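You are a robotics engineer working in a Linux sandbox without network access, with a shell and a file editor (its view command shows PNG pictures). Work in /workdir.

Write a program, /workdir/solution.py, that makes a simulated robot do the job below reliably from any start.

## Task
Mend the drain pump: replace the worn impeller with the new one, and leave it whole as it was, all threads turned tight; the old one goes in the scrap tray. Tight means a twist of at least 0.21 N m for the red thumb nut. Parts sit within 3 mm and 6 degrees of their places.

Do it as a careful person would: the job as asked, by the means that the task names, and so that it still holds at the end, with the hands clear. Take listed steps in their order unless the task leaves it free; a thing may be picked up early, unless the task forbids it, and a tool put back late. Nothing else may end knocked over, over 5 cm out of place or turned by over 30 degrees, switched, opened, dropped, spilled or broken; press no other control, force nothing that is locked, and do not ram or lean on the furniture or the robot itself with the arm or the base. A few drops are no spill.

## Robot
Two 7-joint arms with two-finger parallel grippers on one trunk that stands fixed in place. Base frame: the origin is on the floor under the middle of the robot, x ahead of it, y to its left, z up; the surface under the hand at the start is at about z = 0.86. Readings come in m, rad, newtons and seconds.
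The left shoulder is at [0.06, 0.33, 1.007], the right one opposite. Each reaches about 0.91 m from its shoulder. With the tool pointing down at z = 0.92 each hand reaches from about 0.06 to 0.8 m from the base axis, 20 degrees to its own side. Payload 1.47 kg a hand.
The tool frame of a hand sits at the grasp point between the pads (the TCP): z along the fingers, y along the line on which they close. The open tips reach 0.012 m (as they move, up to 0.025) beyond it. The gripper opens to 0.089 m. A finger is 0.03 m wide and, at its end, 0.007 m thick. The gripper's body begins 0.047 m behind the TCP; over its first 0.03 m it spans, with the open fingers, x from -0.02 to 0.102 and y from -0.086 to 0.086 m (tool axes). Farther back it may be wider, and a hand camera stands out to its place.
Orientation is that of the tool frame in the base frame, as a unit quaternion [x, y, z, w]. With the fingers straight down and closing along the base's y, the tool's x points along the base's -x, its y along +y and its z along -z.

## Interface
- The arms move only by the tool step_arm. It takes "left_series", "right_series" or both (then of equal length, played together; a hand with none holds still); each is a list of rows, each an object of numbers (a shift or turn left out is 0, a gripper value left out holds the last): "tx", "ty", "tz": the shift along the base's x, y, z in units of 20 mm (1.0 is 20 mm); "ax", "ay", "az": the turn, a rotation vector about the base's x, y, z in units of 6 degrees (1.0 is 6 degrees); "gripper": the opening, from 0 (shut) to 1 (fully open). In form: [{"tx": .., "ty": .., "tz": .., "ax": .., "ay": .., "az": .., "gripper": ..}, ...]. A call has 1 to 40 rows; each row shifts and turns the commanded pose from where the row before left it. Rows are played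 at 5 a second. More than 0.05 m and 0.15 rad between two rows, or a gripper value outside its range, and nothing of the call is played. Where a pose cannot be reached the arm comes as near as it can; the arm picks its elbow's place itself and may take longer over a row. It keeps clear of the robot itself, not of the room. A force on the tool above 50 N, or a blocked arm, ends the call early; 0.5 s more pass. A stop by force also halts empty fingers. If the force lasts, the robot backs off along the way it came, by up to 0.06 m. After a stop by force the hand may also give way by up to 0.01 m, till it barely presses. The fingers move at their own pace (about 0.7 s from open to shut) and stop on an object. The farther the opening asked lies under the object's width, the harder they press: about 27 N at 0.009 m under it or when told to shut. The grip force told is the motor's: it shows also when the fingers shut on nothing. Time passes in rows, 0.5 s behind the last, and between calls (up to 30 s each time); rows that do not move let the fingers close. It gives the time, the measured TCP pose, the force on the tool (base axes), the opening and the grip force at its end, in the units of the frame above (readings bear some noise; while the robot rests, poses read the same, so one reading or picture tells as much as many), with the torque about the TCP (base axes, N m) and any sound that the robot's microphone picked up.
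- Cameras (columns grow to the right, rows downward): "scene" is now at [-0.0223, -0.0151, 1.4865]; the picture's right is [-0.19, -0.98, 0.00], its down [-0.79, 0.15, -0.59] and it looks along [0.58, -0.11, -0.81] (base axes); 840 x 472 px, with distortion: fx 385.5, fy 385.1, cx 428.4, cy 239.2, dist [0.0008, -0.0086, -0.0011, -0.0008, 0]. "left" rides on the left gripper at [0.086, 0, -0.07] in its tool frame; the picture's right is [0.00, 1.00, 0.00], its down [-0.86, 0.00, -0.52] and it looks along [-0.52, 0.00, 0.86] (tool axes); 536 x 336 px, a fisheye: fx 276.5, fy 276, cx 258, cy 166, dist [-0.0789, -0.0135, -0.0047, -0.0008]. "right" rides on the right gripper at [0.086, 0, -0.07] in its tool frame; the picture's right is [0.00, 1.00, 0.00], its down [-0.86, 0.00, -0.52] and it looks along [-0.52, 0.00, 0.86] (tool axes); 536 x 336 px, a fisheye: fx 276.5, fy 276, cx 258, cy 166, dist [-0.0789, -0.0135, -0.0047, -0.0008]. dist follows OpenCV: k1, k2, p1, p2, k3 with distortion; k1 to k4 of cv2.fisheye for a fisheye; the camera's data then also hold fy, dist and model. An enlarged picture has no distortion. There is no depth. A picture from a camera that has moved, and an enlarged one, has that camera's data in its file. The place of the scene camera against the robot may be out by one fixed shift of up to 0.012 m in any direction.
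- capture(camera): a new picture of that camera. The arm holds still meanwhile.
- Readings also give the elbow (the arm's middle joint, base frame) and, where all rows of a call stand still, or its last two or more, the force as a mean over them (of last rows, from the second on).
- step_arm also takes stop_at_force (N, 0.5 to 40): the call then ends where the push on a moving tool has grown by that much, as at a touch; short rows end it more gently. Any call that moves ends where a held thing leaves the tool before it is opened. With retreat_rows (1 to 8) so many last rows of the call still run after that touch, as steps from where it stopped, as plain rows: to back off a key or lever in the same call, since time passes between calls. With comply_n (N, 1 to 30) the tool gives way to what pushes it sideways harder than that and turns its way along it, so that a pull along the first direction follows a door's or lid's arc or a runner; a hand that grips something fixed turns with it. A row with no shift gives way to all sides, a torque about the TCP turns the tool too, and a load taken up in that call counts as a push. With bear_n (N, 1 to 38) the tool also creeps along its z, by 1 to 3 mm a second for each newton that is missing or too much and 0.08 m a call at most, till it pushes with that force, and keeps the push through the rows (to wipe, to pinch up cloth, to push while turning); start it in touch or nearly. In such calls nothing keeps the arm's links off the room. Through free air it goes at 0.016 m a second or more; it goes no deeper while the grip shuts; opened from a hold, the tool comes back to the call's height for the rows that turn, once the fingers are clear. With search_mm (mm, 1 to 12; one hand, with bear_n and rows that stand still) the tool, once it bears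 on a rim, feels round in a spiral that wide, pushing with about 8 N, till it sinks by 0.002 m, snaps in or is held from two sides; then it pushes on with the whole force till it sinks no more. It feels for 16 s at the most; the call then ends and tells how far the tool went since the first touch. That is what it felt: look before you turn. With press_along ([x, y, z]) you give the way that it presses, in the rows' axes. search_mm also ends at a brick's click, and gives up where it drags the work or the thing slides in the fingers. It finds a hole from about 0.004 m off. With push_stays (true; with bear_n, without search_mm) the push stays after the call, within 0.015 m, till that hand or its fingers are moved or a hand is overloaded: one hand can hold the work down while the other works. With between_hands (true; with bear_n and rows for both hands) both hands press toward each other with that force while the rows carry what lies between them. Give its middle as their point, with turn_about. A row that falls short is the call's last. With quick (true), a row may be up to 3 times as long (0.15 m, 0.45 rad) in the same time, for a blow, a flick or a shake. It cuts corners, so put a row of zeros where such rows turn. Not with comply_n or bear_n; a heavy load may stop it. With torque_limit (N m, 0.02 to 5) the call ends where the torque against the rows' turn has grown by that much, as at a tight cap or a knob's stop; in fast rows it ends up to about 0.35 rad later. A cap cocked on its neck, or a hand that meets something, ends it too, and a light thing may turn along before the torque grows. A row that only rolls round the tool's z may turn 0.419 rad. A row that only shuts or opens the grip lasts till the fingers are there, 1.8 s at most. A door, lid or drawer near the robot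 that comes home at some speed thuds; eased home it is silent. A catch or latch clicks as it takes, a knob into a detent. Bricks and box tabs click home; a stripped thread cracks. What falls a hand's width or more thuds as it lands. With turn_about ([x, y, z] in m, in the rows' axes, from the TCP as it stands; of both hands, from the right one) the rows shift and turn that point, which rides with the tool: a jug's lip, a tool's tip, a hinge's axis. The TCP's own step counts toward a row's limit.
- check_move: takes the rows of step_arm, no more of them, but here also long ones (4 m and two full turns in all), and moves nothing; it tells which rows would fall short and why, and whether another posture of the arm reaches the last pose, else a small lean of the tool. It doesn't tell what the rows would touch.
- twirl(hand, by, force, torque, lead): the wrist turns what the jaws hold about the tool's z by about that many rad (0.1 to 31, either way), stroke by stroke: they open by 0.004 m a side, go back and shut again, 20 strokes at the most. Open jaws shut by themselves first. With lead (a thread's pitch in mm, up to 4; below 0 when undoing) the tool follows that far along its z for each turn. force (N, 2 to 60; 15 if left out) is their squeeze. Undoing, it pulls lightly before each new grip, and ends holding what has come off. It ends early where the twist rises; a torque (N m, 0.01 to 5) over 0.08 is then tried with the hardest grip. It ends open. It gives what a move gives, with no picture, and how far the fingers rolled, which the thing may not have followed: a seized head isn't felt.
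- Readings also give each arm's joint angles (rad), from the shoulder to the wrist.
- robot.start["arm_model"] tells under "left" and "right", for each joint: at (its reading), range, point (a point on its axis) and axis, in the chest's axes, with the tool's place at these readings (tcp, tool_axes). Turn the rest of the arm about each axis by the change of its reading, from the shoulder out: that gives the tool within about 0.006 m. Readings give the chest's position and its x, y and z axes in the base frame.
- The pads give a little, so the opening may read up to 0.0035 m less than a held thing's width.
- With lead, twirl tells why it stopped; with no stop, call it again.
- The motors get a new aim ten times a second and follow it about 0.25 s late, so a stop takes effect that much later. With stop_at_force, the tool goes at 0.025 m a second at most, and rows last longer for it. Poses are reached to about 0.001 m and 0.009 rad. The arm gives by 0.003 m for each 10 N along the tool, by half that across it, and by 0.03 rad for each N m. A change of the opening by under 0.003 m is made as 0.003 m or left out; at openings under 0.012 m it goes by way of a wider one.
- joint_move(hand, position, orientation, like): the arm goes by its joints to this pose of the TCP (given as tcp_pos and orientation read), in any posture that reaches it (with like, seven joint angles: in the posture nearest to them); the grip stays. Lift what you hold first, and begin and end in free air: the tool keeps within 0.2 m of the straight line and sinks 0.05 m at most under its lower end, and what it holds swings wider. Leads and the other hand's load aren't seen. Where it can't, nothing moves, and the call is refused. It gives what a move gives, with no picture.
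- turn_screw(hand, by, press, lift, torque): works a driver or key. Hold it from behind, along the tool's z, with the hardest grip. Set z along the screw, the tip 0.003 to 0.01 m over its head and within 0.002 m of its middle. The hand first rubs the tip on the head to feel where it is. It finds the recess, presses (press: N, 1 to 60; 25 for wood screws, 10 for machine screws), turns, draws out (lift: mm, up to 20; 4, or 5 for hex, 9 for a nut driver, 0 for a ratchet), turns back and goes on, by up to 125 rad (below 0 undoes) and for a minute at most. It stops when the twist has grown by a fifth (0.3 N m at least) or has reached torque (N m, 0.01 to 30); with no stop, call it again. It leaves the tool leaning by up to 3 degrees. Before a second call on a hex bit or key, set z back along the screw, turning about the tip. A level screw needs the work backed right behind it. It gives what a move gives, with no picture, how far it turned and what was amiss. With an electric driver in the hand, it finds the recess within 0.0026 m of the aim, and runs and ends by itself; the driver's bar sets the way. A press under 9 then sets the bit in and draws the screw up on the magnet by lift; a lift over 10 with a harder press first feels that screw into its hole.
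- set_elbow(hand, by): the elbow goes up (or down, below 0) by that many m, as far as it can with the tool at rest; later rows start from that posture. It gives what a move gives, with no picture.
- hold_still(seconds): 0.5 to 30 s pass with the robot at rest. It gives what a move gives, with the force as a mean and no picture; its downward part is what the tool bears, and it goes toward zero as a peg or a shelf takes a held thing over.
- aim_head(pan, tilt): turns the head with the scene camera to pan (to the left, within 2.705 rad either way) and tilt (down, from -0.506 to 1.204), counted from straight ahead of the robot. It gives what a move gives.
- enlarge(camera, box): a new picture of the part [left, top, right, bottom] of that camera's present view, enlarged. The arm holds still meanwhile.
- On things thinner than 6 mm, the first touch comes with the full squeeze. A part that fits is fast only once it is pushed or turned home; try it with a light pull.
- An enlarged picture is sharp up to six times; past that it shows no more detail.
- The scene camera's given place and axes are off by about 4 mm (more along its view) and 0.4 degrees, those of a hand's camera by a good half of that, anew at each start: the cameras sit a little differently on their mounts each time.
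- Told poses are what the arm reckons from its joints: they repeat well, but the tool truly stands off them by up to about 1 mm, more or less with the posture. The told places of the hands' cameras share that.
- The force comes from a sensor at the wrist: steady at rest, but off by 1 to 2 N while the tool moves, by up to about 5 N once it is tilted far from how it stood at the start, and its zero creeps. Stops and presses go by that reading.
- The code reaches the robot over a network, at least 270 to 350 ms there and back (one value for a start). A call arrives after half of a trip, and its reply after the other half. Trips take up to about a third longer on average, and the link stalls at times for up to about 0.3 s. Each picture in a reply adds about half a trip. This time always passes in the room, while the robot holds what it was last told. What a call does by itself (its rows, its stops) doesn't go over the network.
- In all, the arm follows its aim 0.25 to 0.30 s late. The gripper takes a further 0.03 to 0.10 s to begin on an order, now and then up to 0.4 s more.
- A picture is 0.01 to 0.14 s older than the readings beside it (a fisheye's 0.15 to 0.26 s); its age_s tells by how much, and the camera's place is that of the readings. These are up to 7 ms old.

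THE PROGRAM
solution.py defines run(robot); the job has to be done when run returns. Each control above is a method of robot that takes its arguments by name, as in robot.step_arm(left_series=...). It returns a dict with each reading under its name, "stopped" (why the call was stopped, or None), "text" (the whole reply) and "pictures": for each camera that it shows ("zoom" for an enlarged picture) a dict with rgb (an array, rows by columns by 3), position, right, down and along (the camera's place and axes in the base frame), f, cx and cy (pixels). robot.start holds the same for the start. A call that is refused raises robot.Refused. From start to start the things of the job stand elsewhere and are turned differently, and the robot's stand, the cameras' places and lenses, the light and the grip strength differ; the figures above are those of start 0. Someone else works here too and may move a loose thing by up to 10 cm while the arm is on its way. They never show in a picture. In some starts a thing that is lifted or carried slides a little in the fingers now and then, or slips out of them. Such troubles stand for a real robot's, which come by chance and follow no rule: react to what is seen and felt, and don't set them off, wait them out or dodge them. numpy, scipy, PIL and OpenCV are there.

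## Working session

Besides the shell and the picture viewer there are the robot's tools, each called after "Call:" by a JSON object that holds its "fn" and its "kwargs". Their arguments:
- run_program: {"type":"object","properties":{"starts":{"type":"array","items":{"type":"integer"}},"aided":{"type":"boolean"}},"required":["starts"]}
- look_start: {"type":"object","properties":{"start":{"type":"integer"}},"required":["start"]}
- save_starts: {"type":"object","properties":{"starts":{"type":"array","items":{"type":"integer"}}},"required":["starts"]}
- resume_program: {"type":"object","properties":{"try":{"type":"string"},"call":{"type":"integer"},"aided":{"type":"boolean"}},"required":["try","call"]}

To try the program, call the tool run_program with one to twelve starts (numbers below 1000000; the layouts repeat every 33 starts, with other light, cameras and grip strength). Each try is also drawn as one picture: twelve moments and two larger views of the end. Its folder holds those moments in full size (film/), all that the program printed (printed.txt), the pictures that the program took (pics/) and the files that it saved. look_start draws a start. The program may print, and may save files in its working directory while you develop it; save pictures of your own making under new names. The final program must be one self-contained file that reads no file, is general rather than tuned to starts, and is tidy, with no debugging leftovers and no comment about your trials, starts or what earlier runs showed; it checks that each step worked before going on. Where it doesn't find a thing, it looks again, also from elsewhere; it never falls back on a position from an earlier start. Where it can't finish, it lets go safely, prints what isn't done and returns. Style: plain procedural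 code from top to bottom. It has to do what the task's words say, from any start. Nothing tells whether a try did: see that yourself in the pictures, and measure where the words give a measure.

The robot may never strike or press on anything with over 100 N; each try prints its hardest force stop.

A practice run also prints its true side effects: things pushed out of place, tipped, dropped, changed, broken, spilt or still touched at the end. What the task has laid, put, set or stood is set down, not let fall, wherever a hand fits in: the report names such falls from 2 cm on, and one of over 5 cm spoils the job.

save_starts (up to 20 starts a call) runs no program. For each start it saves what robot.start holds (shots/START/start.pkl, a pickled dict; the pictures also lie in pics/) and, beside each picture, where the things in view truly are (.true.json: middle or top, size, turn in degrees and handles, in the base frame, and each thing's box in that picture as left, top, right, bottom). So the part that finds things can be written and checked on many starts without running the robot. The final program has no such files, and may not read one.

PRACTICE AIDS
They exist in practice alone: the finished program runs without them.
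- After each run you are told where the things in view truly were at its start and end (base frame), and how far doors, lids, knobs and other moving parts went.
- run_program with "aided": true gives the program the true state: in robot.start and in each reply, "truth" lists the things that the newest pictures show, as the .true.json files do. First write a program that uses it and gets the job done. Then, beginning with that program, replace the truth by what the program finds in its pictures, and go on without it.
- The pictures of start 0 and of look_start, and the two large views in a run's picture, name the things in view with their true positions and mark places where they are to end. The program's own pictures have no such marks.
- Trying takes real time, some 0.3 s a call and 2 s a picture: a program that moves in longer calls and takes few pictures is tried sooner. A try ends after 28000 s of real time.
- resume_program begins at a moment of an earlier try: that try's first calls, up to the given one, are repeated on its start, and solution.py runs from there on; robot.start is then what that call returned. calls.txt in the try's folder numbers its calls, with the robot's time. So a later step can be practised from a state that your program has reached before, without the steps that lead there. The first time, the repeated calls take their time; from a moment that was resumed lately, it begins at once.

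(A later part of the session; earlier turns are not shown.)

```bash
cd /workdir && cat dev/p6_space.py dev/p7_look.py
```

```text
# ---------------------------------------------------------------- room on the worktop

def map_worktop(job, view):
    """From a scene picture: each cell's distance from all that is not bare worktop, from clutter and from tall things."""
    wood, brightness = wood_colour(view, GRID)
    wood &= brightness > ndimage.median_filter(brightness, 11) - 0.3
    if not wood.any():
        raise RuntimeError('the worktop is not to be seen')
    labels = ndimage.label(wood)[0]
    wood = labels == np.bincount(labels[wood]).argmax()
    labels = ndimage.label(~wood, np.ones((3, 3)))[0]
    wood |= np.bincount(labels.ravel())[labels] < 3
    widths = wood.sum(1)
    job['front'] = GRID[widths > 0.4 * widths.max(), 0, 0].min()
    on_top = GRID[..., 0] > job['front'] + 0.025
    known = hidden(GRID.reshape(-1, 3), view['pose'][:3, 3], pump_part(job)['shape'], job['at']['pump'])
    known = ndimage.binary_dilation(known.reshape(wood.shape), iterations=4)
    for name in loose_things(job):
        known |= np.linalg.norm(GRID[..., :2] - job['at'][name][:2, 3], axis=2) < 0.08
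    clutter = ~wood & on_top & ~known
    job['bare'] = distances_from(~(wood & on_top))
    job['clutter'] = distances_from(clutter)
    job['tall'] = distances_from(ndimage.binary_opening(clutter, np.ones((9, 9))))


def distances_from(cells):
    return ndimage.distance_transform_edt(~cells) * CELL if cells.any() else np.ones(cells.shape)


def on_map(chart, xy):
    cells = np.round((np.asarray(xy) - GRID[0, 0, :2]) / CELL).astype(int)
    cells = np.clip(cells, 0, np.array(chart.shape) - 1)
    return chart[cells[..., 0], cells[..., 1]]


def loose_things(job):
    """The known things that lie about: not the pump, nor what is in it, in a hand or lost."""
    held = job['held']['name'] if job['held'] else None
    return [name for name in job['at'] if name not in ('pump', held, *job['fitted'], *job['lost'])]


def obstacles(job):
    """The known things as upright cylinders: middle, radius and top."""
    pump = job['at']['pump']
    discs = [(pump[:2, 3], 0.062, TABLE + 0.154)]
    for side in (-1, 1):
        discs.append((apply(pump, [side * STUD, 0, 0])[:2], 0.004, TABLE + 0.148))
        discs += [(apply(pump, [side * 0.055, y, 0])[:2], 0.035, TABLE + 0.006) for y in (-0.03, 0.03)]
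    for name in loose_things(job):
        discs.append((job['at'][name][:2, 3], PARTS[name]['radius'], job['at'][name][2, 3] + PARTS[name]['height']))
    return discs


def clearance(job, xy, z, yaws, opening):
    """For each place and yaw, how far the gripper keeps from things, other than those that it stands right over."""
    half = opening / 2
    x, y, height = np.array([(x, side * y, z + height) for side in (-1, 1) for x, y, height in (
        (-0.016, half + 0.01, -0.025), (0.016, half + 0.01, -0.025), (0, half + 0.01, -0.025),
        (-0.016, half + 0.036, 0.012), (0.016, half + 0.036, 0.012), (0, half + 0.036, 0.012),
        (-0.035, 0.065, 0.045), (0.035, 0.065, 0.045), (-0.04, 0.02, 0.045),
        (0.06, 0.025, 0.045), (0.08, 0.025, 0.045), (0.104, 0.022, 0.045))]).T
    cos, sin = np.cos(yaws)[:, None], np.sin(yaws)[:, None]
    xy = np.asarray(xy)[..., None, None, :]
    points = xy + np.stack([cos * x - sin * y, sin * x + cos * y], -1)
    room = np.where(height < TALL, on_map(job['tall'], points) - 0.01, 1.0)
    room = np.where(height < TABLE + 0.055, np.minimum(room, on_map(job['clutter'], points) + 0.004), room)
    for middle, radius, top in obstacles(job):
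        apart = np.maximum(np.linalg.norm(points - middle, axis=-1) - radius, 2 * (height - top))
        room = np.where(np.linalg.norm(xy - middle, axis=-1) > radius, np.minimum(room, apart), room)
    return room.min(-1)


def choose_yaw(job, hand, xy, z, opening, prefer, period=0.0):
    """The hand's yaw with room for the gripper that is nearest the one preferred, in steps of a period."""
    yaws = prefer + np.arange(-math.pi, math.pi - 1e-6, period or math.pi / 18)
    yaws = yaws[abs(wrap(yaws - bearing(hand, xy))) < 2.2]
    room = clearance(job, xy, z, yaws, opening)
    if room.max() < 0:
        raise RuntimeError('there is no room for the gripper')
    return yaws[(np.minimum(room, 0.018) - 0.002 * abs(yaws - prefer)).argmax()]


def free_arc(job, name):
    """The widest range of yaws through which the right hand can roll at a nut."""
    seat = seat_of(job, name)[:3, 3]
    yaws = bearing('right', seat) + np.linspace(-2.3, 2.3, 47)
    room = clearance(job, seat[:2], seat[2] + PARTS[name]['hold'], yaws, PARTS[name]['opening'])
    labels = ndimage.label(room > min(0.012, np.median(room) - 1e-4))[0]
    arc = yaws[labels == np.bincount(labels[labels > 0]).argmax()]
    if len(arc) < 6 or np.median(room) < -0.005:
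        raise RuntimeError('there is no room to turn the nut')
    return arc[0], arc[-1]


def carry_height(name):
    """The TCP's height at which a part in the hand clears the studs."""
    return max(TRAVEL, TABLE + 0.17 + PARTS[name]['hold'])


def footprint(name):
    """The radius of bare worktop that a part and the fingers round it need."""
    return min(max(PARTS[name]['radius'], 0.028), 0.05)


def hand_for(job, name):
    return 'right' if reaches('right', job['at'][name][:2, 3], TRAVEL + 0.01) else 'left'


def room_for(job, name, places):
    """At each place, how much room a part and the gripper would have. Impellers are laid down for the other hand."""
    part = PARTS[name]
    room = np.minimum(on_map(job['bare'], places) - footprint(name), on_map(job['tall'], places) - part['radius'] - 0.005)
    for middle, radius, top in obstacles(job):
        own = part['radius'] if top > TABLE + 0.02 else footprint(name)
        room = np.minimum(room, np.linalg.norm(places - middle, axis=1) - radius - own)
    for hand in SHOULDER if 'impeller' in name else ['right']:
        yaws = bearing(hand, job['at']['pump'][:2, 3]) + np.linspace(-1.6, 1.6, 9)
        room = np.minimum(room, clearance(job, places, TABLE + part['hold'], yaws, part['opening']).max(1) + 0.004)
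        room = np.minimum(room, spare_reach(hand, places, carry_height(name) + 0.005))
    return room


def choose_spot(job, name):
    """A bare place for a part near the pump that leaves places for the parts still to come out."""
    later = []
    if 'worn impeller' in job['fitted']:
        later = [other for other in NUTS + ('cover', 'strainer') if other in job['fitted']]
        later += ['worn impeller'] * ('left' in (hand_for(job, 'tray'), hand_for(job, 'new impeller')))
    places = GRID[::2, ::2, :2].reshape(-1, 2)
    places = places[on_map(job['bare'], places) > 0.025]
    cost = np.linalg.norm(places - job['at']['pump'][:2, 3], axis=1) + 2 * np.maximum(0, job['front'] + 0.1 - places[:, 0])
    rooms = {other: room_for(job, other, places) for other in [name] + later}
    chance = np.random.default_rng(0)
    for names in (sorted(rooms, key=lambda other: -PARTS[other]['radius']), [name]):
        for margin in (0.021, 0.017, 0.013, 0.009, 0.006, 0.003):
            for trial in range(100):
                spots = {}
                for part in names:
                    free = rooms[part] > margin
                    for other, spot in spots.items():
                        apart = max(PARTS[part]['radius'], 0.028) + max(PARTS[other]['radius'], 0.028)
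                        free &= np.linalg.norm(places - spot, axis=1) > apart + margin
                    if not free.any():
                        break
                    spots[part] = places[free][(cost + places @ chance.normal(0, trial / 20, 2))[free].argmin()]
                else:
                    log('spots', margin, trial, {n: np.round(p, 3).tolist() for n, p in spots.items()})  #D
                    job['plan'] = spots  #D
                    return spots[name]
    raise RuntimeError(f'there is no free place for the {name}')


# ---------------------------------------------------------------- looking

def seat_of(job, name, height=0.0):
    return job['at']['pump'] @ frame(np.add(PARTS[name]['seat'], [0, 0, height]))


def pump_part(job, without=None):
    """How the pump looks with the parts that are now in it."""
    fitted = {name: height for name, height in job['fitted'].items() if name != without}
    shape = list(MOTOR)
    for name, height in fitted.items():
        x, _, z = PARTS[name]['seat']
        if 'cover' not in job['fitted'] or name == 'cover' or name in NUTS:
            shape += raised(IMPELLER if 'impeller' in name else PARTS[name]['shape'], z + height, x)
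    part = dict(PARTS['pump'], shape=shape)
    if all(name in fitted for name in NUTS):
        part.update(colour='red', probes=ring(8, 142, -1000 * STUD) + ring(8, 142, 1000 * STUD))
    return part


def part_of(job, name):
    return pump_part(job) if name == 'pump' else PARTS[name]


def hand_view(job, hand, point=None, size=None):
    """A picture from a hand's camera: enlarged round a point, or else whole."""
    robot, camera = job['robot'], job['camera'][hand]
    if point is None:
        view = make_view(robot.capture(camera=hand)['pictures'][hand])
    else:
        lens = dict(camera['lens'], pose=tool_pose(job, hand) @ camera['mount'])
        middle = project(lens, point)
        half = min(167, lens['f'] * size / 2 / np.linalg.norm(point - lens['pose'][:3, 3]))
        left, top = np.clip(middle - half, 0, np.array(lens['rgb'].shape[1::-1]) - 2 * half)
        corners = [int(left), int(top), int(left + 2 * half), int(top + 2 * half)]
        view = make_view(robot.enlarge(camera=hand, box=corners)['pictures']['zoom'])
    view['tool'] = view['told'] @ np.linalg.inv(camera['mount'])
    view['pose'] = moved(view['told'], camera['error'])
    view['blockers'] = [(fingers(gap(job, hand)), view['tool'])]
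    if job['held']:
        view['blockers'].append((PARTS[job['held']['name']]['shape'], view['tool'] @ job['held']['grip']))
    return view


def scene_view(job):
    view = make_view(job['robot'].capture(camera='scene')['pictures']['scene'])
    view['pose'] = frame(job['scene shift']) @ view['told']
    return view


def support(view, name, pose):
    """The height that a part stands at: on the worktop, or on the floor of the dish or the tray."""
    around = apply(pose, np.array(ring(1000 * PARTS[name]['radius'] + 7, 0)) / 1000)
    pixels = project(view, around)
    coloured = sample(colour_mask(view, 'red') + colour_mask(view, 'blue'), pixels).mean() > 0.45
    return TABLE + 0.004 * (coloured and name not in ('pump', 'tray'))


def other_parts(job, name):
    return [job['at'][other][:2, 3] for other in loose_things(job) if other not in (name, 'tray') and name != 'tray']


def glance(job, hand, name, radius=0.025):
    """Looks from where the hand is for a thing near its known place, and notes its pose if it is there."""
    part, guess = part_of(job, name), job['at'][name]
    middle = [0, 0, 0.7 * part['height']]
    view = hand_view(job, hand, apply(guess, middle), 2 * part['radius'] + 1.5 * radius + 0.01)
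    swing = 0.15 if name in ('pump', 'cover') else math.pi
    sag = 0.001 if job['camera'][hand]['error'].any() else 0.004
    pose, share = search(view, part, guess, radius, swing, 0.0015 if radius < 0.03 else 0.002, sag, other_parts(job, name))
    if share > 0.4 and abs(support(view, name, pose) - guess[2, 3]) > 0.003:
        guess = upright(pose[:2, 3], support(view, name, pose), yaw_of(pose))
        pose, share = search(view, part, guess, 0.006, swing, 0.0015, sag)
    record(job, 'glance', name, view, part['shape'], pose, share)  #D
    if share < GOOD_FIT:
        return False
    job['at'][name] = frame((apply(pose, middle) - apply(guess, middle)) * [1, 1, 0]) @ turned_to(guess, yaw_of(pose))
    job['view'] = view
    return True


def scan(job, view, name, middle, radius, step):
    """Searches a wide picture for a thing, and notes its pose if it is there."""
    part, guess = part_of(job, name), job['at'].get(name, upright(middle, TABLE + 0.004 * ('impeller' in name))).copy()
    guess[:2, 3] = middle
    pose, share = search(view, part, guess, radius, math.pi, step, 0.002, other_parts(job, name))
    record(job, 'scan', name, view, part['shape'], pose, share)  #D
    if share < GOOD_FIT:
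        return False
    pose = right_way_round(view, part, pose)
    guess[:3, 3] = *pose[:2, 3], guess[2, 3] if name == 'pump' else support(view, name, pose)
    job['at'][name] = turned_to(guess, yaw_of(pose))
    return True


def hunt(job, hand, name):
    """Finds a thing that is not where it was: from several sides with the hand's camera, then with the head's."""
    middle = job['at'][name][:2, 3]
    home = bearing(hand, middle)
    use(job, hand, middle)
    for turn, back in ((0, 0.03), (2.0, 0.03), (-2.0, 0.03), (1.0, -0.08), (-1.0, -0.08)):
        places = middle - back * heading(home + turn) - np.arange(0, 0.3, 0.02)[:, None] * heading(home)
        places = places[reaches(hand, places, TRAVEL + 0.05) & (on_map(job['tall'], places) > 0.07)]
        if len(places):
            travel(job, hand, pointing_down(places[0], TRAVEL + 0.05, home + turn))
            if scan(job, hand_view(job, hand, np.append(middle, TABLE + 0.02), 0.45), name, middle, 0.2, 0.003):
                return
    if not job['held']:
        stand_aside(job, hand)
        if scan(job, scene_view(job), name, (0.5, 0), 0.45, 0.004):
            return
    raise RuntimeError(f'the {name} is not to be found')


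def survey(job):
    """Finds the pump, the tray and the new impeller with the head's camera, and maps the worktop."""
    wanted = ['pump', 'tray', 'new impeller']
    for pan, tilt in (job['head'], (0, 0.85), (-0.35, 0.85), (0.35, 0.85)):
        job['robot'].aim_head(pan=pan, tilt=tilt)
        view = scene_view(job)
        wanted = [name for name in wanted if not scan(job, view, name, (0.5, 0), 0.42, 0.004)]
        if not wanted:
            map_worktop(job, view)
            return view
    raise RuntimeError('not found: ' + ', '.join(wanted))


def calibrate(job):
    """Measures how the right hand's camera sits, from views of the whole pump."""
    hand = 'right'
    for _ in range(3):
        use(job, hand, job['at']['pump'][:2, 3])
        views = []
        for turn, back in ((0, 0.03), (-1.9, 0.0), (-0.9, 0.04), (0.9, 0.0), (1.9, 0.03)):
            middle = job['at']['pump'][:2, 3]
            yaw = bearing(hand, middle) + turn
            travel(job, hand, pointing_down(middle - back * heading(yaw), TRAVEL, yaw), opening=0.06)
            if turn:
                views.append(hand_view(job, hand, apply(job['at']['pump'], [0, 0, 0.11]), 0.17))
            elif glance(job, hand, 'pump', 0.04):
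                views.append(job['view'])
            else:
                hunt(job, hand, 'pump')
                break
        else:
            error, pose, share = fit_mount(views, pump_part(job)['shape'], job['at']['pump'])
            log('mount', np.round(error * 1000, 2), np.round(pose[:3, 3], 4), np.round(pose[:2, 2], 4), share)  #D
            for view in views: record(job, 'mount', 'pump', view, pump_part(job)['shape'], pose, share)  #D
            if share > 0.65:
                job['camera'][hand]['error'], job['at']['pump'] = error, pose
                return
    raise RuntimeError('the pump could not be measured')


def find(job, hand, name, viewpoint, opening=None):
    """Takes the hand to the pose that viewpoint gives for a thing, and finds the thing's exact pose from there."""
    for _ in range(4):
        before = job['at'][name]
        use(job, hand, before[:2, 3])
        pose = viewpoint()
        if not reaches(hand, pose[:2, 3], pose[2, 3] - 0.015):
            raise RuntimeError(f'the {name} is out of reach')
        travel(job, hand, pose, opening=opening)
        if not glance(job, hand, name):
            hunt(job, hand, name)
        elif np.linalg.norm(job['at'][name][:2, 3] - before[:2, 3]) < 0.02:
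            return
    raise RuntimeError(f'the {name} is not where it seems to be')


def inspect(job, name):
    """Looks at a part in the pump, from other sides if need be. Returns its height over its seat, if it is seen."""
    part = PARTS[name]
    for turn in (0, -1.0, 1.0):
        find(job, 'right', 'pump', lambda: over(seat_of(job, name), TRAVEL - 0.015, yaw_of(job['at']['pump']) + part['side'] + turn, 0.01),
             part['opening'])
        view = dict(job['view'], blockers=job['view']['blockers'] + [(pump_part(job, name)['shape'], job['at']['pump'])])
        shape = IMPELLER if 'impeller' in name else part['shape']
        poses = [seat_of(job, name, height) for height in np.arange(0, part['entry'], 0.003)]
        pose, share = max((fit_pose(view, shape, p, p, [0.0003, 0.0003, 0.002, 0.005, 0.005, 0.005]) for p in poses),
                          key=lambda fit: fit[1])
        record(job, 'inspect', name, view, shape, pose, share)  #D
        if share > 0.6:
            height = (np.linalg.inv(seat_of(job, name)) @ pose)[2, 3]
            log('height', name, round(height * 1000, 1))  #D
            if abs(height - job['fitted'][name]) > 0.0015:
                job['fitted'][name] = max(0.0, height)
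            return height
    return None


def is_bare(job, hand, xy, radius):
    """Whether the hand's camera shows bare worktop round xy. What it shows instead goes on the map."""
    view = hand_view(job, hand)
    near = np.linalg.norm(GRID[..., :2] - xy, axis=2) < 0.13
    seen = in_picture(view, project(view, GRID[near]))
    known = [(PARTS[name]['shape'], job['at'][name]) for name in loose_things(job)]
    for shape, pose in view['blockers'] + known + [(pump_part(job)['shape'], job['at']['pump'])]:
        seen &= ~hidden(GRID[near], view['pose'][:3, 3], shape, pose)
    covered = np.zeros(near.shape, bool)
    covered[near] = seen & ~wood_colour(view, GRID[near])[0]
    room = distances_from(ndimage.binary_opening(covered, np.ones((5, 5))))
    log('bare', round(float(on_map(room, xy)), 3), round(float(on_map(job['bare'], xy)), 3), radius)  #D
    if on_map(room, xy) > radius - 0.005:
        return True
    job['bare'] = np.minimum(job['bare'], room)
    return False


def measure_hold(job):
    """Measures how the held part sits in the fingers, in which it may have turned or slid."""
    held = job['held']
    part, hand = PARTS[held['name']], held['hand']
    point = apply(tool_pose(job, hand) @ held['grip'], [0, 0, 0.5 * part['height']])
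    view = hand_view(job, hand, point, 2 * part['radius'] + 0.035)
    view['blockers'] = view['blockers'][:1]
    pads, before = view['tool'] @ frame([0, 0, 0.018]), view['tool'] @ held['grip']
    turned = [before @ upright([0, 0], 0, spin) for spin in ((0, -0.07, 0.07, -0.14, 0.14, -0.21, 0.21) if part['period'] else [0])]
    spin = 0.04 if part['period'] else 1e-5
    firm, loose = [0.002, 0.002, 0.0005, 0.003, 0.003, spin], [0.003, 0.002, 0.003, 0.01, 0.1, spin]
    pose, share = max((fit_pose(view, part['shape'], p, pads, firm, (0.003, 0.002, 0.001, 0.0006)) for p in turned),
                      key=lambda fit: fit[1])
    record(job, 'hold', held['name'], view, part['shape'], pose, share)  #D
    fits = [fit_pose(view, part['shape'], pose, pads, loose)]
    if fits[0][1] < 0.75:
        poses = [pads @ frame([0, 0, 0], [0, pitch, 0]) @ np.linalg.inv(pads) @ p
                 for pitch in np.linspace(-0.45, 0.45, 19) for p in turned]
        shifts = np.array([[x, 0, z] for x in np.arange(-8, 9) for z in np.arange(-4, 14)]) / 1000 @ pads[:3, :3].T
        fits += [fit_pose(view, part['shape'], p, pads, loose) for p in likely_poses(view, part, poses, shifts, 0.0015)]
    slid, slid_share = max(fits, key=lambda fit: fit[1])
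    if slid_share > share + 0.04:
        pose, share = slid, slid_share
        record(job, 'slid', held['name'], view, part['shape'], slid, slid_share)  #D
    if share > 0.45:
        held['grip'] = np.linalg.inv(view['tool']) @ pose
```

```bash
cd /workdir && cat dev/p3_fit.py dev/p4_search.py dev/debug.py dev/build.py dev/rec.py
```

```text
# ---------------------------------------------------------------- fitting shapes to pictures

def hidden(points, eye, shape, pose):
    """Which points the solid prisms of a shape hide from the eye."""
    inverse = np.linalg.inv(pose)
    start = apply(inverse, points)
    ray = apply(inverse, eye) - start
    result = np.zeros(len(start), bool)
    for p in shape:
        if not p['solid']:
            continue
        side = np.roll(p['outline'], -1, 0) - p['outline']
        normals = np.stack([side[:, 1], -side[:, 0]], 1) / np.linalg.norm(side, axis=1)[:, None]
        limits = np.append((normals * p['outline']).sum(1), [p['top'], -p['low']]) - 1.5e-4
        normals = np.vstack([np.pad(normals, ((0, 0), (0, 1))), [[0, 0, 1], [0, 0, -1]]])
        rate = ray @ normals.T
        reach = (limits - start @ normals.T) / np.where(abs(rate) < 1e-9, 1e-9, rate)
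        enter = np.where(rate < -1e-9, reach, 0).max(1)
        leave = np.where(rate > -1e-9, reach, 1).min(1)
        result |= enter < leave
    return result


def visible_edges(view, shape, pose, clip=True):
    """Points on the edges that a view shows, and the edges' directions, in the shape's frame."""
    eye = view['pose'][:3, 3]
    local_eye = apply(np.linalg.inv(pose), eye)
    points, directions = [], []
    for p in shape:
        along = np.roll(p['outline'], -1, 0) - np.roll(p['outline'], 1, 0)
        along = np.pad(along / np.linalg.norm(along, axis=1)[:, None], ((0, 0), (0, 1)))
        sight = local_eye[:2] - p['outline']
        facing = (along[:, 1] * sight[:, 0] - along[:, 0] * sight[:, 1]) / (local_eye[2] - p['low'])
        for kind, z, shown in (('near', p['top'], facing > 0), ('far', p['top'], facing <= 0), ('foot', p['low'], facing > 0)):
            if kind in p['edges']:
                points.append(np.pad(p['outline'][shown], ((0, 0), (0, 1)), constant_values=z))
                directions.append(along[shown])
        if 'sides' in p['edges']:
            middle = p['outline'].mean(0)
            radius = np.linalg.norm(p['outline'][0] - middle)
            offset = local_eye[:2] - middle
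            distance = np.linalg.norm(offset)
            if distance > radius + 0.15 * (local_eye[2] - p['top']):
                heights = np.arange(p['top'] - 0.001, p['low'] + 0.001, -0.002)
                for sign in (1, -1):
                    corner = middle + radius * heading(math.atan2(offset[1], offset[0]) + sign * math.acos(radius / distance))
                    points.append(np.array([[*corner, z] for z in heights]))
                    directions.append(np.tile([0, 0, 1.0], (len(heights), 1)))
    points, directions = np.concatenate(points), np.concatenate(directions)
    placed = apply(pose, points)
    seen = in_picture(view, project(view, placed)) | (not clip)
    for blocker, place in [(shape, pose)] + view['blockers']:
        seen &= ~hidden(placed, eye, blocker, place)
    return points[seen], directions[seen]


def find_edges(view, shape, pose, width):
    """For each visible edge point, the picture's edge that lies within a width (m) across it."""
    points, directions = visible_edges(view, shape, pose)
    if len(points) < 8:
        return None
    placed = apply(pose, points)
    pixels = project(view, placed)
    along = project(view, apply(pose, points + 1e-4 * directions)) - pixels
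    along /= np.linalg.norm(along, axis=1)[:, None] + 1e-12
    across = along[:, ::-1] * [1, -1]
    scale = view['f'] / np.linalg.norm(placed - view['pose'][:3, 3], axis=1).mean()
    reach = max(2.0, width * scale)
    steps = np.arange(-math.ceil(reach + 1), math.ceil(reach + 1) + 0.1, 0.5)
    line = pixels[:, None] + steps[:, None] * across[:, None]
    profile = sum(sample(view['soft'], line + k * along[:, None]) for k in (-2, -1, 0, 1, 2)) / 5
    strength = np.linalg.norm(profile[:, 2:] - profile[:, :-2], axis=2)
    left, middle, right = strength[:, :-2], strength[:, 1:-1], strength[:, 2:]
    steps = steps[2:-2]
    merit = np.where((middle >= left) & (middle > right), np.sqrt(middle), 0) * np.exp(-(steps / reach) ** 2)
    best = (np.arange(len(points)), merit.argmax(1))
    bend = np.maximum(2 * middle[best] - left[best] - right[best], 1e-6)
    shift = steps[best[1]] + np.clip(0.25 * (right[best] - left[best]) / bend, -0.5, 0.5)
    weight = np.clip((merit[best] > 0) * middle[best] / 0.3 - 0.25, 0, 1)
    return dict(view=view, points=points, across=across, found=pixels + shift[:, None] * across,
                weight=weight, scale=scale)


def misfit(edges, pose, view=None):
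    """How far, in mm, the shape's edges lie from those found."""
    pixels = project(view or edges['view'], apply(pose, edges['points']))
    return ((pixels - edges['found']) * edges['across']).sum(1) / edges['scale'] * 1000


def soften(errors, tolerance):
    """Errors rescaled so that large ones count for little."""
    return np.sign(errors) * tolerance * np.sqrt(np.log1p((errors / tolerance) ** 2))


def moved(pose, change):
    return pose @ frame(change[:3], change[3:6])


def fit_pose(view, shape, pose, about, spread, widths=(0.002, 0.001, 0.0006, 0.0006)):
    """The pose near the given one that puts the shape on the picture's edges, and the share of them that fits.

    spread tells how far the pose may be off along and round the axes of the frame about.
    """
    spread = np.array(spread, float)
    rest = np.linalg.inv(about) @ pose
    change = np.zeros(6)
    for width in widths:
        edges = find_edges(view, shape, moved(about, change) @ rest, width)
        if edges is None:
            return pose, 0.0
        gain = edges['weight'] * math.sqrt(40 / len(edges['weight'])) / 0.2

        def errors(c):
            return np.append(gain * soften(misfit(edges, moved(about, c) @ rest), width * 300), c / spread)

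        change = least_squares(errors, change, x_scale=np.minimum(spread, 0.01), max_nfev=12).x
    pose = moved(about, change) @ rest
    close = abs(misfit(edges, pose)) < max(0.45, 900 / edges['scale'])
    return pose, float((close & (edges['weight'] > 0.2)).sum() / max(len(close), 40))


def fit_mount(views, shape, pose):
    """How a hand camera truly sits on its mount, and the thing's pose, from views of it from several sides."""
    spread = np.array([0.004] * 3 + [0.006] * 3 + [0.02, 0.02, 0.0005, 0.005, 0.005, 0.1])
    change = np.zeros(12)
    for width in (0.006, 0.004, 0.002, 0.001, 0.001, 0.0006, 0.0006):
        for view in views:
            view['pose'] = moved(view['told'], change[:6])
        found = [find_edges(view, shape, moved(pose, change[6:]), width) for view in views]
        found = [edges for edges in found if edges]

        def misses(c):
            return np.concatenate([misfit(e, moved(pose, c[6:]), dict(e['view'], pose=moved(e['view']['told'], c[:6])))
                                   for e in found])

        weight = np.concatenate([e['weight'] for e in found])
        change = least_squares(lambda c: np.append(2 * weight * soften(misses(c), width * 300), c / spread),
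                               change, x_scale=0.003, max_nfev=15).x
    return change[:6], moved(pose, change[6:]), float(((abs(misses(change)) < 0.45) & (weight > 0.2)).mean())


# ---------------------------------------------------------------- searching pictures

def colour_mask(view, colour):
    red, green, blue = np.moveaxis(np.log(cv2.blur(view['rgb'], (3, 3)).astype(np.float32) + 6), 2, 0)
    warm, ruddy, yellow = red - blue, red - green, green - blue
    masks = dict(red=(ruddy > 0.5) & (warm > 0.55) & (yellow < 0.45),
                 yellow=(yellow - ruddy > 0.4) & (ruddy < 0.4),
                 blue=warm < -0.45,
                 tan=(warm > 0.3) & (ruddy > 0.05) & (yellow > 0.12),
                 grey=(abs(warm) < 0.38) & (abs(ruddy) < 0.22))
    return masks[colour].astype(np.float32)


def edge_field(view, blur):
    """At each pixel the direction of the edges nearby, as a vector at twice their normal's angle."""
    gx = cv2.Sobel(view['soft'], cv2.CV_32F, 1, 0) / 8
    gy = cv2.Sobel(view['soft'], cv2.CV_32F, 0, 1) / 8
    xx, yy, xy = (gx * gx).sum(2), (gy * gy).sum(2), (gx * gy).sum(2)
    field = np.stack([xx - yy, 2 * xy], -1) / (xx + yy + 0.05)[..., None]
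    return cv2.GaussianBlur(field, (0, 0), blur)


def likely_poses(view, part, poses, shifts, step):
    """Of some poses, each shifted in many ways, the few where colour and edges best suit a part."""
    mask = colour_mask(view, part['colour'])
    field = edge_field(view, max(0.8, 0.5 * step * view['f'] / np.linalg.norm(poses[0][:3, 3] - view['pose'][:3, 3])))
    scored = []
    for pose in poses:
        pixels = project(view, shifts[:, None] + apply(pose, np.array(part['probes']) / 1000))
        tried = shifts[(sample(mask, pixels) * in_picture(view, pixels)).mean(1) > 0.55]
        if not len(tried):
            continue
        points, directions = visible_edges(dict(view, blockers=[]), part['shape'], frame(np.median(tried, 0)) @ pose, False)
        keep = np.linspace(0, len(points) - 1, min(len(points), 160)).astype(int)
        pixels = project(view, tried[:, None] + apply(pose, points[keep]))
        ahead = project(view, tried[:, None] + apply(pose, points[keep] + 1e-3 * directions[keep]))
        dx, dy = np.moveaxis(ahead - pixels, 2, 0)
        values = sample(field, pixels)
        match = (values[..., 0] * (dy * dy - dx * dx) - values[..., 1] * 2 * dx * dy) / (dx * dx + dy * dy + 1e-9)
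        scores = (match * in_picture(view, pixels)).mean(1)
        scored += [(scores[k], frame(tried[k]) @ pose) for k in np.argsort(-scores)[:30]]
    chosen = []
    for _, pose in sorted(scored, key=lambda entry: -entry[0]):
        if len(chosen) < 3 and all(np.linalg.norm(pose[:3, 3] - other[:3, 3]) > 2.5 * step for other in chosen):
            chosen.append(pose)
    return chosen


def search(view, part, guess, radius, swing, step, sag, taken=()):
    """The pose of an upright part within a radius and a swing in yaw of a guess, and the share that fits.

    sag tells how far its height may be off, and taken where other parts stand.
    """
    offsets = np.arange(-radius, radius + step / 2, step)
    shifts = np.stack(np.meshgrid(offsets, offsets, [0.0]), -1).reshape(-1, 3)
    for place in taken:
        shifts = shifts[np.linalg.norm(guess[:2, 3] + shifts[:, :2] - place, axis=1) > 0.015]
    swing = min(swing, part['period'] / 2)
    turns = np.linspace(-swing, swing, 2 * math.ceil(swing * part['radius'] / step / 1.5) + 1)
    poses = [turned_to(guess, yaw_of(guess) + turn) for turn in turns]
    spread = [0.01, 0.01, sag, 0.002, 0.002, 0.1 if part['period'] else 1e-5]
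    widths = (1.5 * step, step, max(0.001, step / 2), 0.0006)
    fits = [fit_pose(view, part['shape'], pose, pose @ frame([0, 0, 0.7 * part['height']]), spread, widths)
            for pose in likely_poses(view, part, poses, shifts, step)]
    return max(fits, key=lambda fit: fit[1], default=(guess, 0.0))


def right_way_round(view, part, pose):
    """Of a pose and its half turn, the one at which the part's one-sided mark has its colour."""
    if 'mark' not in part:
        return pose
    colour, points = part['mark']
    mask = colour_mask(view, colour)

    def evidence(trial):
        placed = apply(trial, np.array(points) / 1000)
        pixels = project(view, placed)
        seen = in_picture(view, pixels)
        for blocker, place in [(part['shape'], trial)] + view['blockers']:
            seen &= ~hidden(placed, view['pose'][:3, 3], blocker, place)
        return (seen * (2 * sample(mask, pixels) - 1)).sum()

    return max(pose, pose @ upright([0, 0], 0, math.pi), key=evidence)


def wood_colour(view, points):
    """Which points on the worktop show the colour of its wood, and how bright they are."""
    pixels = project(view, points)
    red, green, blue = np.moveaxis(np.log(sample(cv2.blur(view['rgb'], (2, 2)), pixels).astype(np.float32) + 6), -1, 0)
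    warm, hue = red - blue, red - green - 0.36 * (red - blue)
    seen = in_picture(view, pixels)
    likely = seen & (warm > 0.25) & (abs(hue) < 0.12) & (green > 3.8)
    if not likely.any():
        return likely, green
    typical = np.median(warm[likely])
    return seen & (warm > typical - 0.3) & (warm < typical + 0.5) & (abs(hue - np.median(hue[likely])) < 0.1), green


import pickle, os, time, traceback, copy
DBG = dict(n=0, calls=0, truth=[], rec=[])
def log(*a):
    with open('log.txt', 'a') as f: print(*a, file=f)
class Proxy:
    def __init__(s, r): s.r = r; s.Refused = r.Refused; s.start = r.start
    def __getattr__(s, k):
        def call(**kw):
            DBG['calls'] += 1
            out = getattr(s.r, k)(**kw)
            if out.get('pictures'): DBG['truth'] = out.get('truth', [])
            DBG['time'] = out.get('time', DBG.get('time'))
            return out
        return call
def debug_begin(robot):
    p = Proxy(robot); DBG['t0'] = time.time()
    if STATE:
        st = pickle.loads(STATE); job = st['job']; job['robot'] = p; DBG['from'] = st['step']; DBG['calls'] = st['calls']
        for c in job['camera'].values(): c['lens']['rgb'] = np.zeros((336, 536, 3), np.uint8)
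        return p, job
    return p, None
def debug_step(job, number, title):
    if number < DBG.get('from', 0) or number > STOP_AFTER: return True
    log(f"===== step {number} {title} calls={DBG['calls']} t={DBG.get('time')} wall={time.time() - DBG['t0']:.0f}")
    j = {k: v for k, v in job.items() if k not in ('robot', 'view', 'survey')}
    j['now'] = {k: v for k, v in job['now'].items() if k not in ('pictures', 'truth', 'text', 'arm_model')}
    j['camera'] = {h: dict(c, lens={k: v for k, v in c['lens'].items() if k not in ('rgb', 'soft')}) for h, c in job['camera'].items()}
    for k in ('bare', 'tall', 'clutter'):
        if k in j: j[k] = j[k].astype(np.float16)
    pickle.dump(dict(job=j, step=number, calls=DBG['calls']), open(f'state{number}.pkl', 'wb'))
def debug_trouble(job, title, trouble):
    DBG['troubles'] = DBG.get('troubles', 0) + 1
    log('!!!!! TROUBLE', title, trouble, [f'{f.name}:{f.lineno}' for f in traceback.extract_tb(trouble.__traceback__)][1:])
def debug_end(job):
    log(f"===== end calls={DBG['calls']} t={DBG.get('time')} wall={time.time() - DBG['t0']:.0f}")
def trace(job, hand, n, options):
    r = job['now']; T = tool_pose(job, hand)
    log(f"  [{DBG['calls']}] t={r['time']:.0f} {hand[0]} n={n} p={np.round(T[:3,3]*1000,1).tolist()} yaw={math.degrees(yaw_of(T)):.1f} e={np.round((T[:3,3]-job['aim'][hand][:3,3])*1000,1).tolist()} F={r[hand+'_contact_force']} T={r[hand+'_ft_torque']} g={r[hand+'_finger_gap']*1000:.1f} {options or ''} {(r['stopped'] or '')[:60]}")
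TRUE = {'pump': 'drain pump motor', 'cover': 'pump cover', 'first nut': 'red thumb nut', 'second nut': 'red thumb nut', 'strainer': 'lint strainer', 'tray': 'scrap tray'}
def record(job, tag, name, view, shape, pose, share):
    DBG['n'] += 1; txt = ''
    part = PARTS[name]
    c = apply(pose, [0, -0.0105 * (name == 'cover'), part['height'] / 2])
    ts = [t for t in DBG['truth'] if t['name'] == TRUE.get(name, name)]
    t = min(ts, key=lambda t: np.linalg.norm(t['centre'] - c), default=None)
    if t: txt = f"err={np.round((c - t['centre']) * 1000, 1).tolist()} dyaw={math.degrees(wrap(yaw_of(pose) - math.radians(t['yaw']), part['period'] or 6.283)):.1f} truetilt={t.get('tilt')}"
    log(f"  <{DBG['n']}> {tag} {name} share={share:.2f} at={np.round(pose[:3,3]*1000,1).tolist()} yaw={math.degrees(yaw_of(pose)):.1f} tilt={math.degrees(tilt_of(pose)):.1f} {txt}")
    v = {k: x for k, x in view.items() if k not in ('rgb', 'soft')}
    jpg = cv2.imencode('.jpg', view['rgb'][..., ::-1], [cv2.IMWRITE_JPEG_QUALITY, 97])[1]
    with open('rec.pkl', 'ab') as f:
        pickle.dump(dict(n=DBG['n'], tag=tag, name=name, view=v, jpg=jpg, shape=shape, pose=pose, share=share, truth=DBG['truth'], fitted=dict(job['fitted']), held=job['held']), f)
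"""build.py [final] [stop=N] [state=path]"""
import sys, re, glob, pickle, zlib, base64
args = dict(a.split('=') if '=' in a else (a, 1) for a in sys.argv[1:])
src = ''.join(open(f).read() for f in sorted(glob.glob('/workdir/dev/p[0-9]_*.py')))
lines = src.split('\n')
if 'final' in args:
    lines = [l.replace('#F ', '') for l in lines if not l.endswith('#D')]
    out = '\n'.join(lines)
else:
    out = '\n'.join(l for l in lines if not l.strip().startswith('#F ')) + open('/workdir/dev/debug.py').read()
    out += f"\nSTOP_AFTER = {args.get('stop', 99)}\nSTATE = None\n"
    if 'state' in args:
        raw = open(args['state'], 'rb').read()
        print('resume at call', pickle.loads(raw)['calls'])
        out += f"import zlib, base64\nSTATE = zlib.decompress(base64.b64decode({base64.b64encode(zlib.compress(raw))!r}))\n"
    if 'extra' in args:
        out += open(args['extra']).read()
open('/workdir/solution.py', 'w').write(out)
compile(out, 'solution.py', 'exec'); print(len(out.split('\n')), 'lines')
from vt import *
import pickle
def records(d):
    out=[]
    with open(f'/workdir/runs/{d}/rec.pkl','rb') as f:
        while True:
            try: r=pickle.load(f)
            except EOFError: break
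            v=dict(r['view']); v['rgb']=cv2.imdecode(r['jpg'],1)[...,::-1].copy()
            v['soft']=cv2.GaussianBlur(np.sqrt(v['rgb'].astype(np.float32)+12),(0,0),.8); r['view']=v; r['run']=d; out.append(r)
    return out
if __name__=='__main__':
    # rec.py cols scale run:n,n,n ... (n with r = raw)
    ims=[]; k=float(sys.argv[2])
    for a in sys.argv[3:]:
        d,ns=a.split(':'); R={r['n']:r for r in records(d)}
        for n in ns.split(','):
            r=R[int(n.rstrip('r'))]
            if n.endswith('r'):
                im=cv2.resize(r['view']['rgb'][...,::-1],None,fx=k,fy=k,interpolation=cv2.INTER_CUBIC); N=int(536*k); c=np.zeros((N,N,3),np.uint8); c[:im.shape[0],:im.shape[1]]=im[:N,:N]; ims.append(c)
            else: ims.append(draw(r['view'],r['shape'],r['pose'],k,f"{d} {n} {r['tag']} {r['name']} {r['share']:.2f}"))
    mont(ims,int(sys.argv[1]))
```

```bash
cd /workdir && for s in 46 48 65 49; do echo "#### $s"; grep -n -B14 -m1 "TROUBLE" runs/026_start$s/log.txt | cut -c1-230; done
```

```text
#### 46
46-  [39] t=135 r n=1 p=[447.8, 23.6, 1020.0] yaw=-89.2 e=[0.3, -0.0, 0.1] F=[-0.1, -0.4, 0.0] T=[0.05, 0.0, 0.01] g=37.7  
47-  [40] t=139 r n=14 p=[447.4, 23.4, 1020.7] yaw=174.2 e=[-0.3, -0.2, 0.0] F=[0.2, -0.3, 0.0] T=[0.03, 0.03, 0.01] g=27.1  
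48-  [41] t=140 r n=2 p=[447.3, 23.2, 1022.7] yaw=174.2 e=[-0.4, -0.4, 0.8] F=[0.0, -0.5, 0.4] T=[0.07, 0.0, 0.0] g=27.1  
49-  [42] t=141 r n=2 p=[447.4, 23.0, 1023.7] yaw=174.2 e=[-0.3, -0.6, 0.6] F=[0.1, -0.2, 0.2] T=[0.02, 0.01, 0.0] g=27.1  
50-  [43] t=142 r n=2 p=[447.4, 23.0, 1023.6] yaw=174.2 e=[-0.3, -0.6, 0.5] F=[0.1, -0.2, 0.2] T=[0.02, 0.01, 0.0] g=27.1  
51-  [44] t=145 r n=9 p=[447.6, 23.3, 1050.0] yaw=174.2 e=[-0.1, -0.3, 0.9] F=[0.1, -0.4, -0.4] T=[0.05, 0.01, -0.01] g=27.1 {'stop_at_force': 7} 
52-  [45] t=147 r n=3 p=[447.5, 23.7, 1090.3] yaw=174.2 e=[-0.2, 0.1, 0.3] F=[-0.1, -0.3, -0.2] T=[0.03, -0.01, -0.01] g=27.1  
53-spots 0.006 0 {'cover': [0.332, -0.068], 'strainer': [0.348, 0.052], 'worn impeller': [0.46, 0.1], 'first nut': [0.532, -0.14], 'second nut': [0.596, -0.164]}
54-  [46] t=153 r n=16 p=[532.2, -140.1, 1089.6] yaw=41.8 e=[0.2, -0.1, -0.4] F=[-0.1, -0.5, 0.0] T=[0.06, -0.01, 0.0] g=27.1  
55-bare 0.054 0.036 0.028
56-  [48] t=155 r n=6 p=[532.1, -139.4, 928.0] yaw=41.9 e=[0.1, 0.6, 1.0] F=[-0.2, -0.3, 0.1] T=[0.05, -0.04, 0.01] g=27.1  
57-  <12> hold first nut share=0.98 at=[531.8, -139.3, 900.7] yaw=-132.2 tilt=0.1 err=[-0.2, -0.3, 0.7] dyaw=-133.2 truetilt=0
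58-  [50] t=159 r n=7 p=[540.8, -137.0, 930.1] yaw=42.1 e=[0.0, 0.0, 0.0] F=[0.0, -0.3, -0.1] T=[0.05, 0.0, 0.0] g=27.1 {'stop_at_force': 4} stopped in row 7 (right hand): the arm was blocked (forearm 
59-set down first nut [ 0.5419 -0.1367  0.9035]
60:!!!!! TROUBLE take off the first nut something lies under the first nut ['remove:1337', 'put_aside:1097', 'set_down:1085']
#### 48
46-  [39] t=127 r n=14 p=[579.7, -42.0, 1020.4] yaw=-103.1 e=[0.3, -0.7, 0.5] F=[0.2, -0.1, -0.3] T=[0.02, 0.02, 0.0] g=38.5  
47-  [40] t=130 r n=14 p=[578.9, -40.7, 1021.9] yaw=161.1 e=[-0.7, 1.0, 0.9] F=[-2.8, 2.1, -0.7] T=[0.0, 0.03, 0.01] g=27.5  
48-  [41] t=132 r n=2 p=[578.9, -40.7, 1022.2] yaw=161.1 e=[-0.7, 1.0, 0.0] F=[-2.7, 2.5, -1.0] T=[0.0, 0.04, 0.0] g=27.5  
49-  [42] t=133 r n=2 p=[579.1, -41.1, 1023.4] yaw=161.0 e=[-0.5, 0.6, 0.0] F=[-2.1, 2.3, -1.3] T=[0.03, 0.07, 0.0] g=27.5  
50-  [43] t=134 r n=2 p=[579.1, -41.1, 1023.5] yaw=161.0 e=[-0.5, 0.6, 0.1] F=[-2.2, 2.3, -1.2] T=[0.02, 0.04, 0.01] g=27.5  
51-  [44] t=137 r n=9 p=[579.5, -41.8, 1050.4] yaw=160.7 e=[-0.1, -0.1, 1.0] F=[0.0, -0.2, -0.6] T=[0.03, 0.0, 0.0] g=27.5 {'stop_at_force': 7} 
52-  [45] t=138 r n=3 p=[579.4, -41.9, 1090.0] yaw=160.5 e=[-0.2, -0.2, 0.0] F=[0.1, 0.0, -0.7] T=[-0.01, 0.01, 0.0] g=27.5  
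53-spots 0.021 6 {'cover': [0.444, -0.204], 'strainer': [0.476, 0.02], 'worn impeller': [0.388, -0.004], 'first nut': [0.596, -0.204], 'second nut': [0.26, -0.692]}
54-  [46] t=147 r n=28 p=[596.4, -204.2, 1089.9] yaw=-66.7 e=[0.4, -0.2, -0.1] F=[0.1, 0.1, -0.6] T=[-0.02, 0.01, 0.0] g=27.5  
55-bare 0.085 0.054 0.028
56-  [48] t=150 r n=6 p=[596.5, -203.9, 926.9] yaw=-66.5 e=[0.5, 0.1, -0.1] F=[-0.3, 0.2, -0.2] T=[-0.04, -0.04, 0.01] g=27.5  
57-  <12> hold first nut share=1.00 at=[595.6, -203.3, 899.6] yaw=132.5 tilt=0.7 err=[-0.3, -0.4, 0.6] dyaw=-81.5 truetilt=0
58-  [50] t=152 r n=7 p=[607.4, -202.3, 916.1] yaw=-66.9 e=[0.0, 0.0, 0.0] F=[-0.1, 0.2, -0.3] T=[-0.03, -0.01, 0.0] g=27.5 {'stop_at_force': 4} stopped in row 7 (right hand): the arm was blocked (forearm 
59-set down first nut [ 0.6085 -0.2023  0.8887]
60:!!!!! TROUBLE take off the first nut something lies under the first nut ['remove:1337', 'put_aside:1097', 'set_down:1085']
#### 65
47-  [40] t=134 r n=14 p=[433.7, -92.2, 1021.7] yaw=164.3 e=[-0.6, -0.4, 0.6] F=[-0.1, 0.1, -0.3] T=[-0.01, -0.02, 0.01] g=28.1  
48-  [41] t=135 r n=2 p=[434.0, -91.9, 1023.6] yaw=164.0 e=[-0.3, -0.1, 1.3] F=[0.1, 0.3, -0.4] T=[-0.03, 0.01, 0.01] g=28.1  
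49-  [42] t=136 r n=2 p=[433.9, -92.1, 1024.3] yaw=164.0 e=[-0.4, -0.3, 0.8] F=[0.0, 0.0, -0.2] T=[0.0, 0.01, 0.01] g=28.1  
50-  [43] t=138 r n=2 p=[433.9, -92.1, 1024.2] yaw=164.0 e=[-0.4, -0.3, 0.7] F=[0.0, 0.0, -0.3] T=[0.01, 0.01, 0.01] g=28.1  
51-  [44] t=140 r n=9 p=[434.0, -92.0, 1050.6] yaw=164.0 e=[-0.3, -0.2, 1.1] F=[-0.3, 0.0, -0.3] T=[0.01, -0.04, 0.01] g=28.1 {'stop_at_force': 7} 
52-  [45] t=142 r n=3 p=[434.5, -92.0, 1089.8] yaw=164.0 e=[0.2, -0.2, -0.2] F=[0.0, 0.0, -0.5] T=[0.0, -0.01, 0.01] g=28.1  
53-spots 0.021 0 {'cover': [0.348, -0.004], 'strainer': [0.34, -0.252], 'worn impeller': [0.364, 0.116], 'first nut': [0.532, -0.3], 'second nut': [0.596, -0.348]}
54-  [46] t=148 r n=17 p=[531.7, -299.8, 1090.7] yaw=23.5 e=[-0.3, 0.2, 0.7] F=[0.2, -0.1, -0.3] T=[0.01, 0.04, 0.01] g=28.1  
55-bare 0.071 0.051 0.028
56-  [48] t=151 r n=6 p=[531.4, -299.3, 927.4] yaw=23.8 e=[-0.6, 0.7, 0.4] F=[-0.7, -0.1, -0.3] T=[0.01, -0.09, 0.01] g=28.1  
57-  <12> hold first nut share=0.99 at=[531.8, -298.8, 900.3] yaw=-140.2 tilt=0.5 err=[-0.2, 1.2, 0.3] dyaw=-130.2 truetilt=0
58-  [50] t=153 r n=7 p=[538.5, -299.4, 905.4] yaw=23.8 e=[7.3, 0.9, 12.5] F=[-0.1, 0.0, -0.6] T=[0.0, -0.02, 0.01] g=28.1 {'stop_at_force': 4} 
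59-  [51] t=156 r n=19 p=[543.3, -299.0, 906.9] yaw=23.8 e=[0.0, 0.0, 0.0] F=[-0.2, 0.2, -0.7] T=[-0.03, -0.02, 0.0] g=28.1 {'stop_at_force': 3} stopped in row 9 (right hand): the arm was blocked (forearm 
60-set down first nut [ 0.5453 -0.2987  0.88  ]
61:!!!!! TROUBLE take off the first nut something lies under the first nut ['remove:1337', 'put_aside:1097', 'set_down:1085']
#### 49
93-  [81] t=234 r n=11 p=[445.5, -146.2, 1020.1] yaw=-49.0 e=[0.1, -0.5, 0.4] F=[0.3, -0.3, 0.2] T=[0.03, 0.03, -0.01] g=37.6  
94-  [82] t=237 r n=11 p=[445.2, -146.1, 1021.4] yaw=157.7 e=[-0.3, -0.1, 0.9] F=[0.1, 0.2, 0.2] T=[-0.03, 0.01, -0.01] g=28.1  
95-  [83] t=239 r n=2 p=[445.3, -145.8, 1022.5] yaw=157.6 e=[-0.2, 0.2, 0.8] F=[0.6, 0.2, -0.1] T=[-0.03, 0.08, -0.01] g=28.1  
96-  [84] t=240 r n=2 p=[445.2, -146.0, 1023.5] yaw=157.6 e=[-0.3, -0.0, 0.6] F=[0.1, 0.2, 0.0] T=[-0.03, 0.01, -0.01] g=28.1  
97-  [85] t=241 r n=2 p=[445.2, -146.0, 1023.4] yaw=157.6 e=[-0.3, -0.0, 0.5] F=[0.1, 0.2, -0.1] T=[-0.03, 0.01, -0.01] g=28.1  
98-  [86] t=244 r n=9 p=[444.9, -146.1, 1049.5] yaw=157.6 e=[-0.6, -0.1, 0.6] F=[0.1, -0.1, -0.3] T=[0.03, 0.01, -0.01] g=28.1 {'stop_at_force': 7} 
99-  [87] t=245 r n=3 p=[445.4, -145.9, 1090.0] yaw=157.0 e=[-0.1, 0.1, 0.0] F=[0.4, -0.1, -0.3] T=[0.02, 0.04, -0.01] g=28.1  
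100-spots 0.006 0 {'cover': [0.5, -0.02], 'strainer': [0.396, 0.02], 'worn impeller': [0.332, -0.004], 'second nut': [0.556, -0.244]}
101-  [88] t=251 r n=16 p=[555.8, -243.2, 1091.2] yaw=30.0 e=[-0.2, 0.8, 1.2] F=[-0.2, 0.1, 0.1] T=[-0.01, -0.05, -0.01] g=28.1  
102-bare 0.052 0.038 0.028
103-  [90] t=253 r n=6 p=[555.5, -243.7, 927.0] yaw=30.1 e=[-0.5, 0.3, 0.0] F=[-0.1, -0.2, 0.4] T=[0.04, -0.03, -0.01] g=28.1  
104-  <15> hold second nut share=0.97 at=[555.4, -243.6, 899.5] yaw=-127.4 tilt=0.2 err=[-0.6, 1.4, 0.5] dyaw=-71.4 truetilt=0
105-  [92] t=256 r n=7 p=[567.4, -242.7, 919.5] yaw=29.7 e=[0.0, 0.0, 0.0] F=[0.4, -0.2, 0.5] T=[0.04, 0.06, -0.01] g=28.1 {'stop_at_force': 4} stopped in row 7 (right hand): the arm was blocked (hand on 
106-set down second nut [ 0.5689 -0.2423  0.8927]
107:!!!!! TROUBLE take off the second nut something lies under the second nut ['remove:1337', 'put_aside:1097', 'set_down:1085']
```

```bash
cd /workdir && ls runs/026_start46 runs/026_start46/film | head -50; grep -n -i "blocked" runs/026_start46/calls.txt | head -3; grep -rn -i "blocked" runs/026_start4[69]/printed.txt | head; head -c 1500 runs/026_start46/calls.txt; grep -c . runs/026_start46/calls.txt; sed -n 50,52p runs/026_start46/calls.txt | cut -c1-700
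```

```text
runs/026_start46:
calls.txt
film
film.png
log.txt
pics
printed.txt
rec.pkl
solution.py
state0.pkl
state1.pkl

runs/026_start46/film:
00_0s.png
01_16s.png
02_41s.png
03_63s.png
04_87s.png
05_112s.png
06_129s.png
07_155s.png
08_198s.png
09_247s.png
10_280s.png
11_313s.png
1 1.4 s step_arm
2 7.0 s step_arm
3 8.6 s step_arm
4 14.4 s step_arm
5 15.8 s aim_head
6 16.1 s capture
7 33.1 s step_arm
8 36.0 s step_arm
9 36.4 s enlarge
10 41.3 s step_arm
11 41.6 s enlarge
12 44.1 s step_arm
13 44.4 s enlarge
14 48.0 s step_arm
15 48.4 s enlarge
16 50.8 s step_arm
17 51.1 s enlarge
18 57.5 s step_arm
19 57.9 s enlarge
20 62.2 s step_arm
21 63.5 s step_arm
22 65.4 s step_arm
23 69.3 s step_arm
24 73.4 s step_arm
25 78.1 s step_arm
26 82.9 s step_arm
27 86.7 s step_arm
28 90.6 s step_arm
29 95.3 s step_arm
30 100.0 s step_arm
31 104.0 s step_arm
32 107.8 s step_arm
33 111.9 s step_arm
34 115.8 s step_arm
35 119.8 s step_arm
36 124.0 s step_arm
37 128.9 s step_arm
38 132.8 s step_arm
39 134.8 s step_arm
40 138.6 s step_arm
41 140.0 s step_arm
42 141.2 s step_arm
43 142.5 s step_arm
44 145.2 s step_arm
45 146.8 s step_arm
46 152.6 s step_arm
47 152.9 s capture
48 155.3 s step_arm
49 155.6 s enlarge
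50 159.0 s step_arm
51 166.2 s step_arm
52 169.1 s step_arm
53 169.5 s capture
54 171.8 s step_arm
55 172.1 s enlarge
56 174.6 s step_arm
57 182.2 s step_arm
58 185.1 s step_arm
59 185.5 s capture
60 187.8 s step_arm
61 188.2 s enlarge
62 190.7 s step_arm
63 198.4 s step_arm
64 201.5 s step_arm
65 201.8 s capture
66 204.1 s step_arm
67 204.5 s enlarge
68 207.0 s step_arm
69 214.7 s step_arm
70 217.7 s step_arm
71 217.9 s capture
72 220.2 s step_arm
73 220.6 s enlarge
74 223.1 s step_arm
75 230.8 s step_arm
76 233.5 s step_arm
77 233.8 s capture
78 236.1 s step_arm105
50 159.0 s step_arm
51 166.2 s step_arm
52 169.1 s step_arm
```

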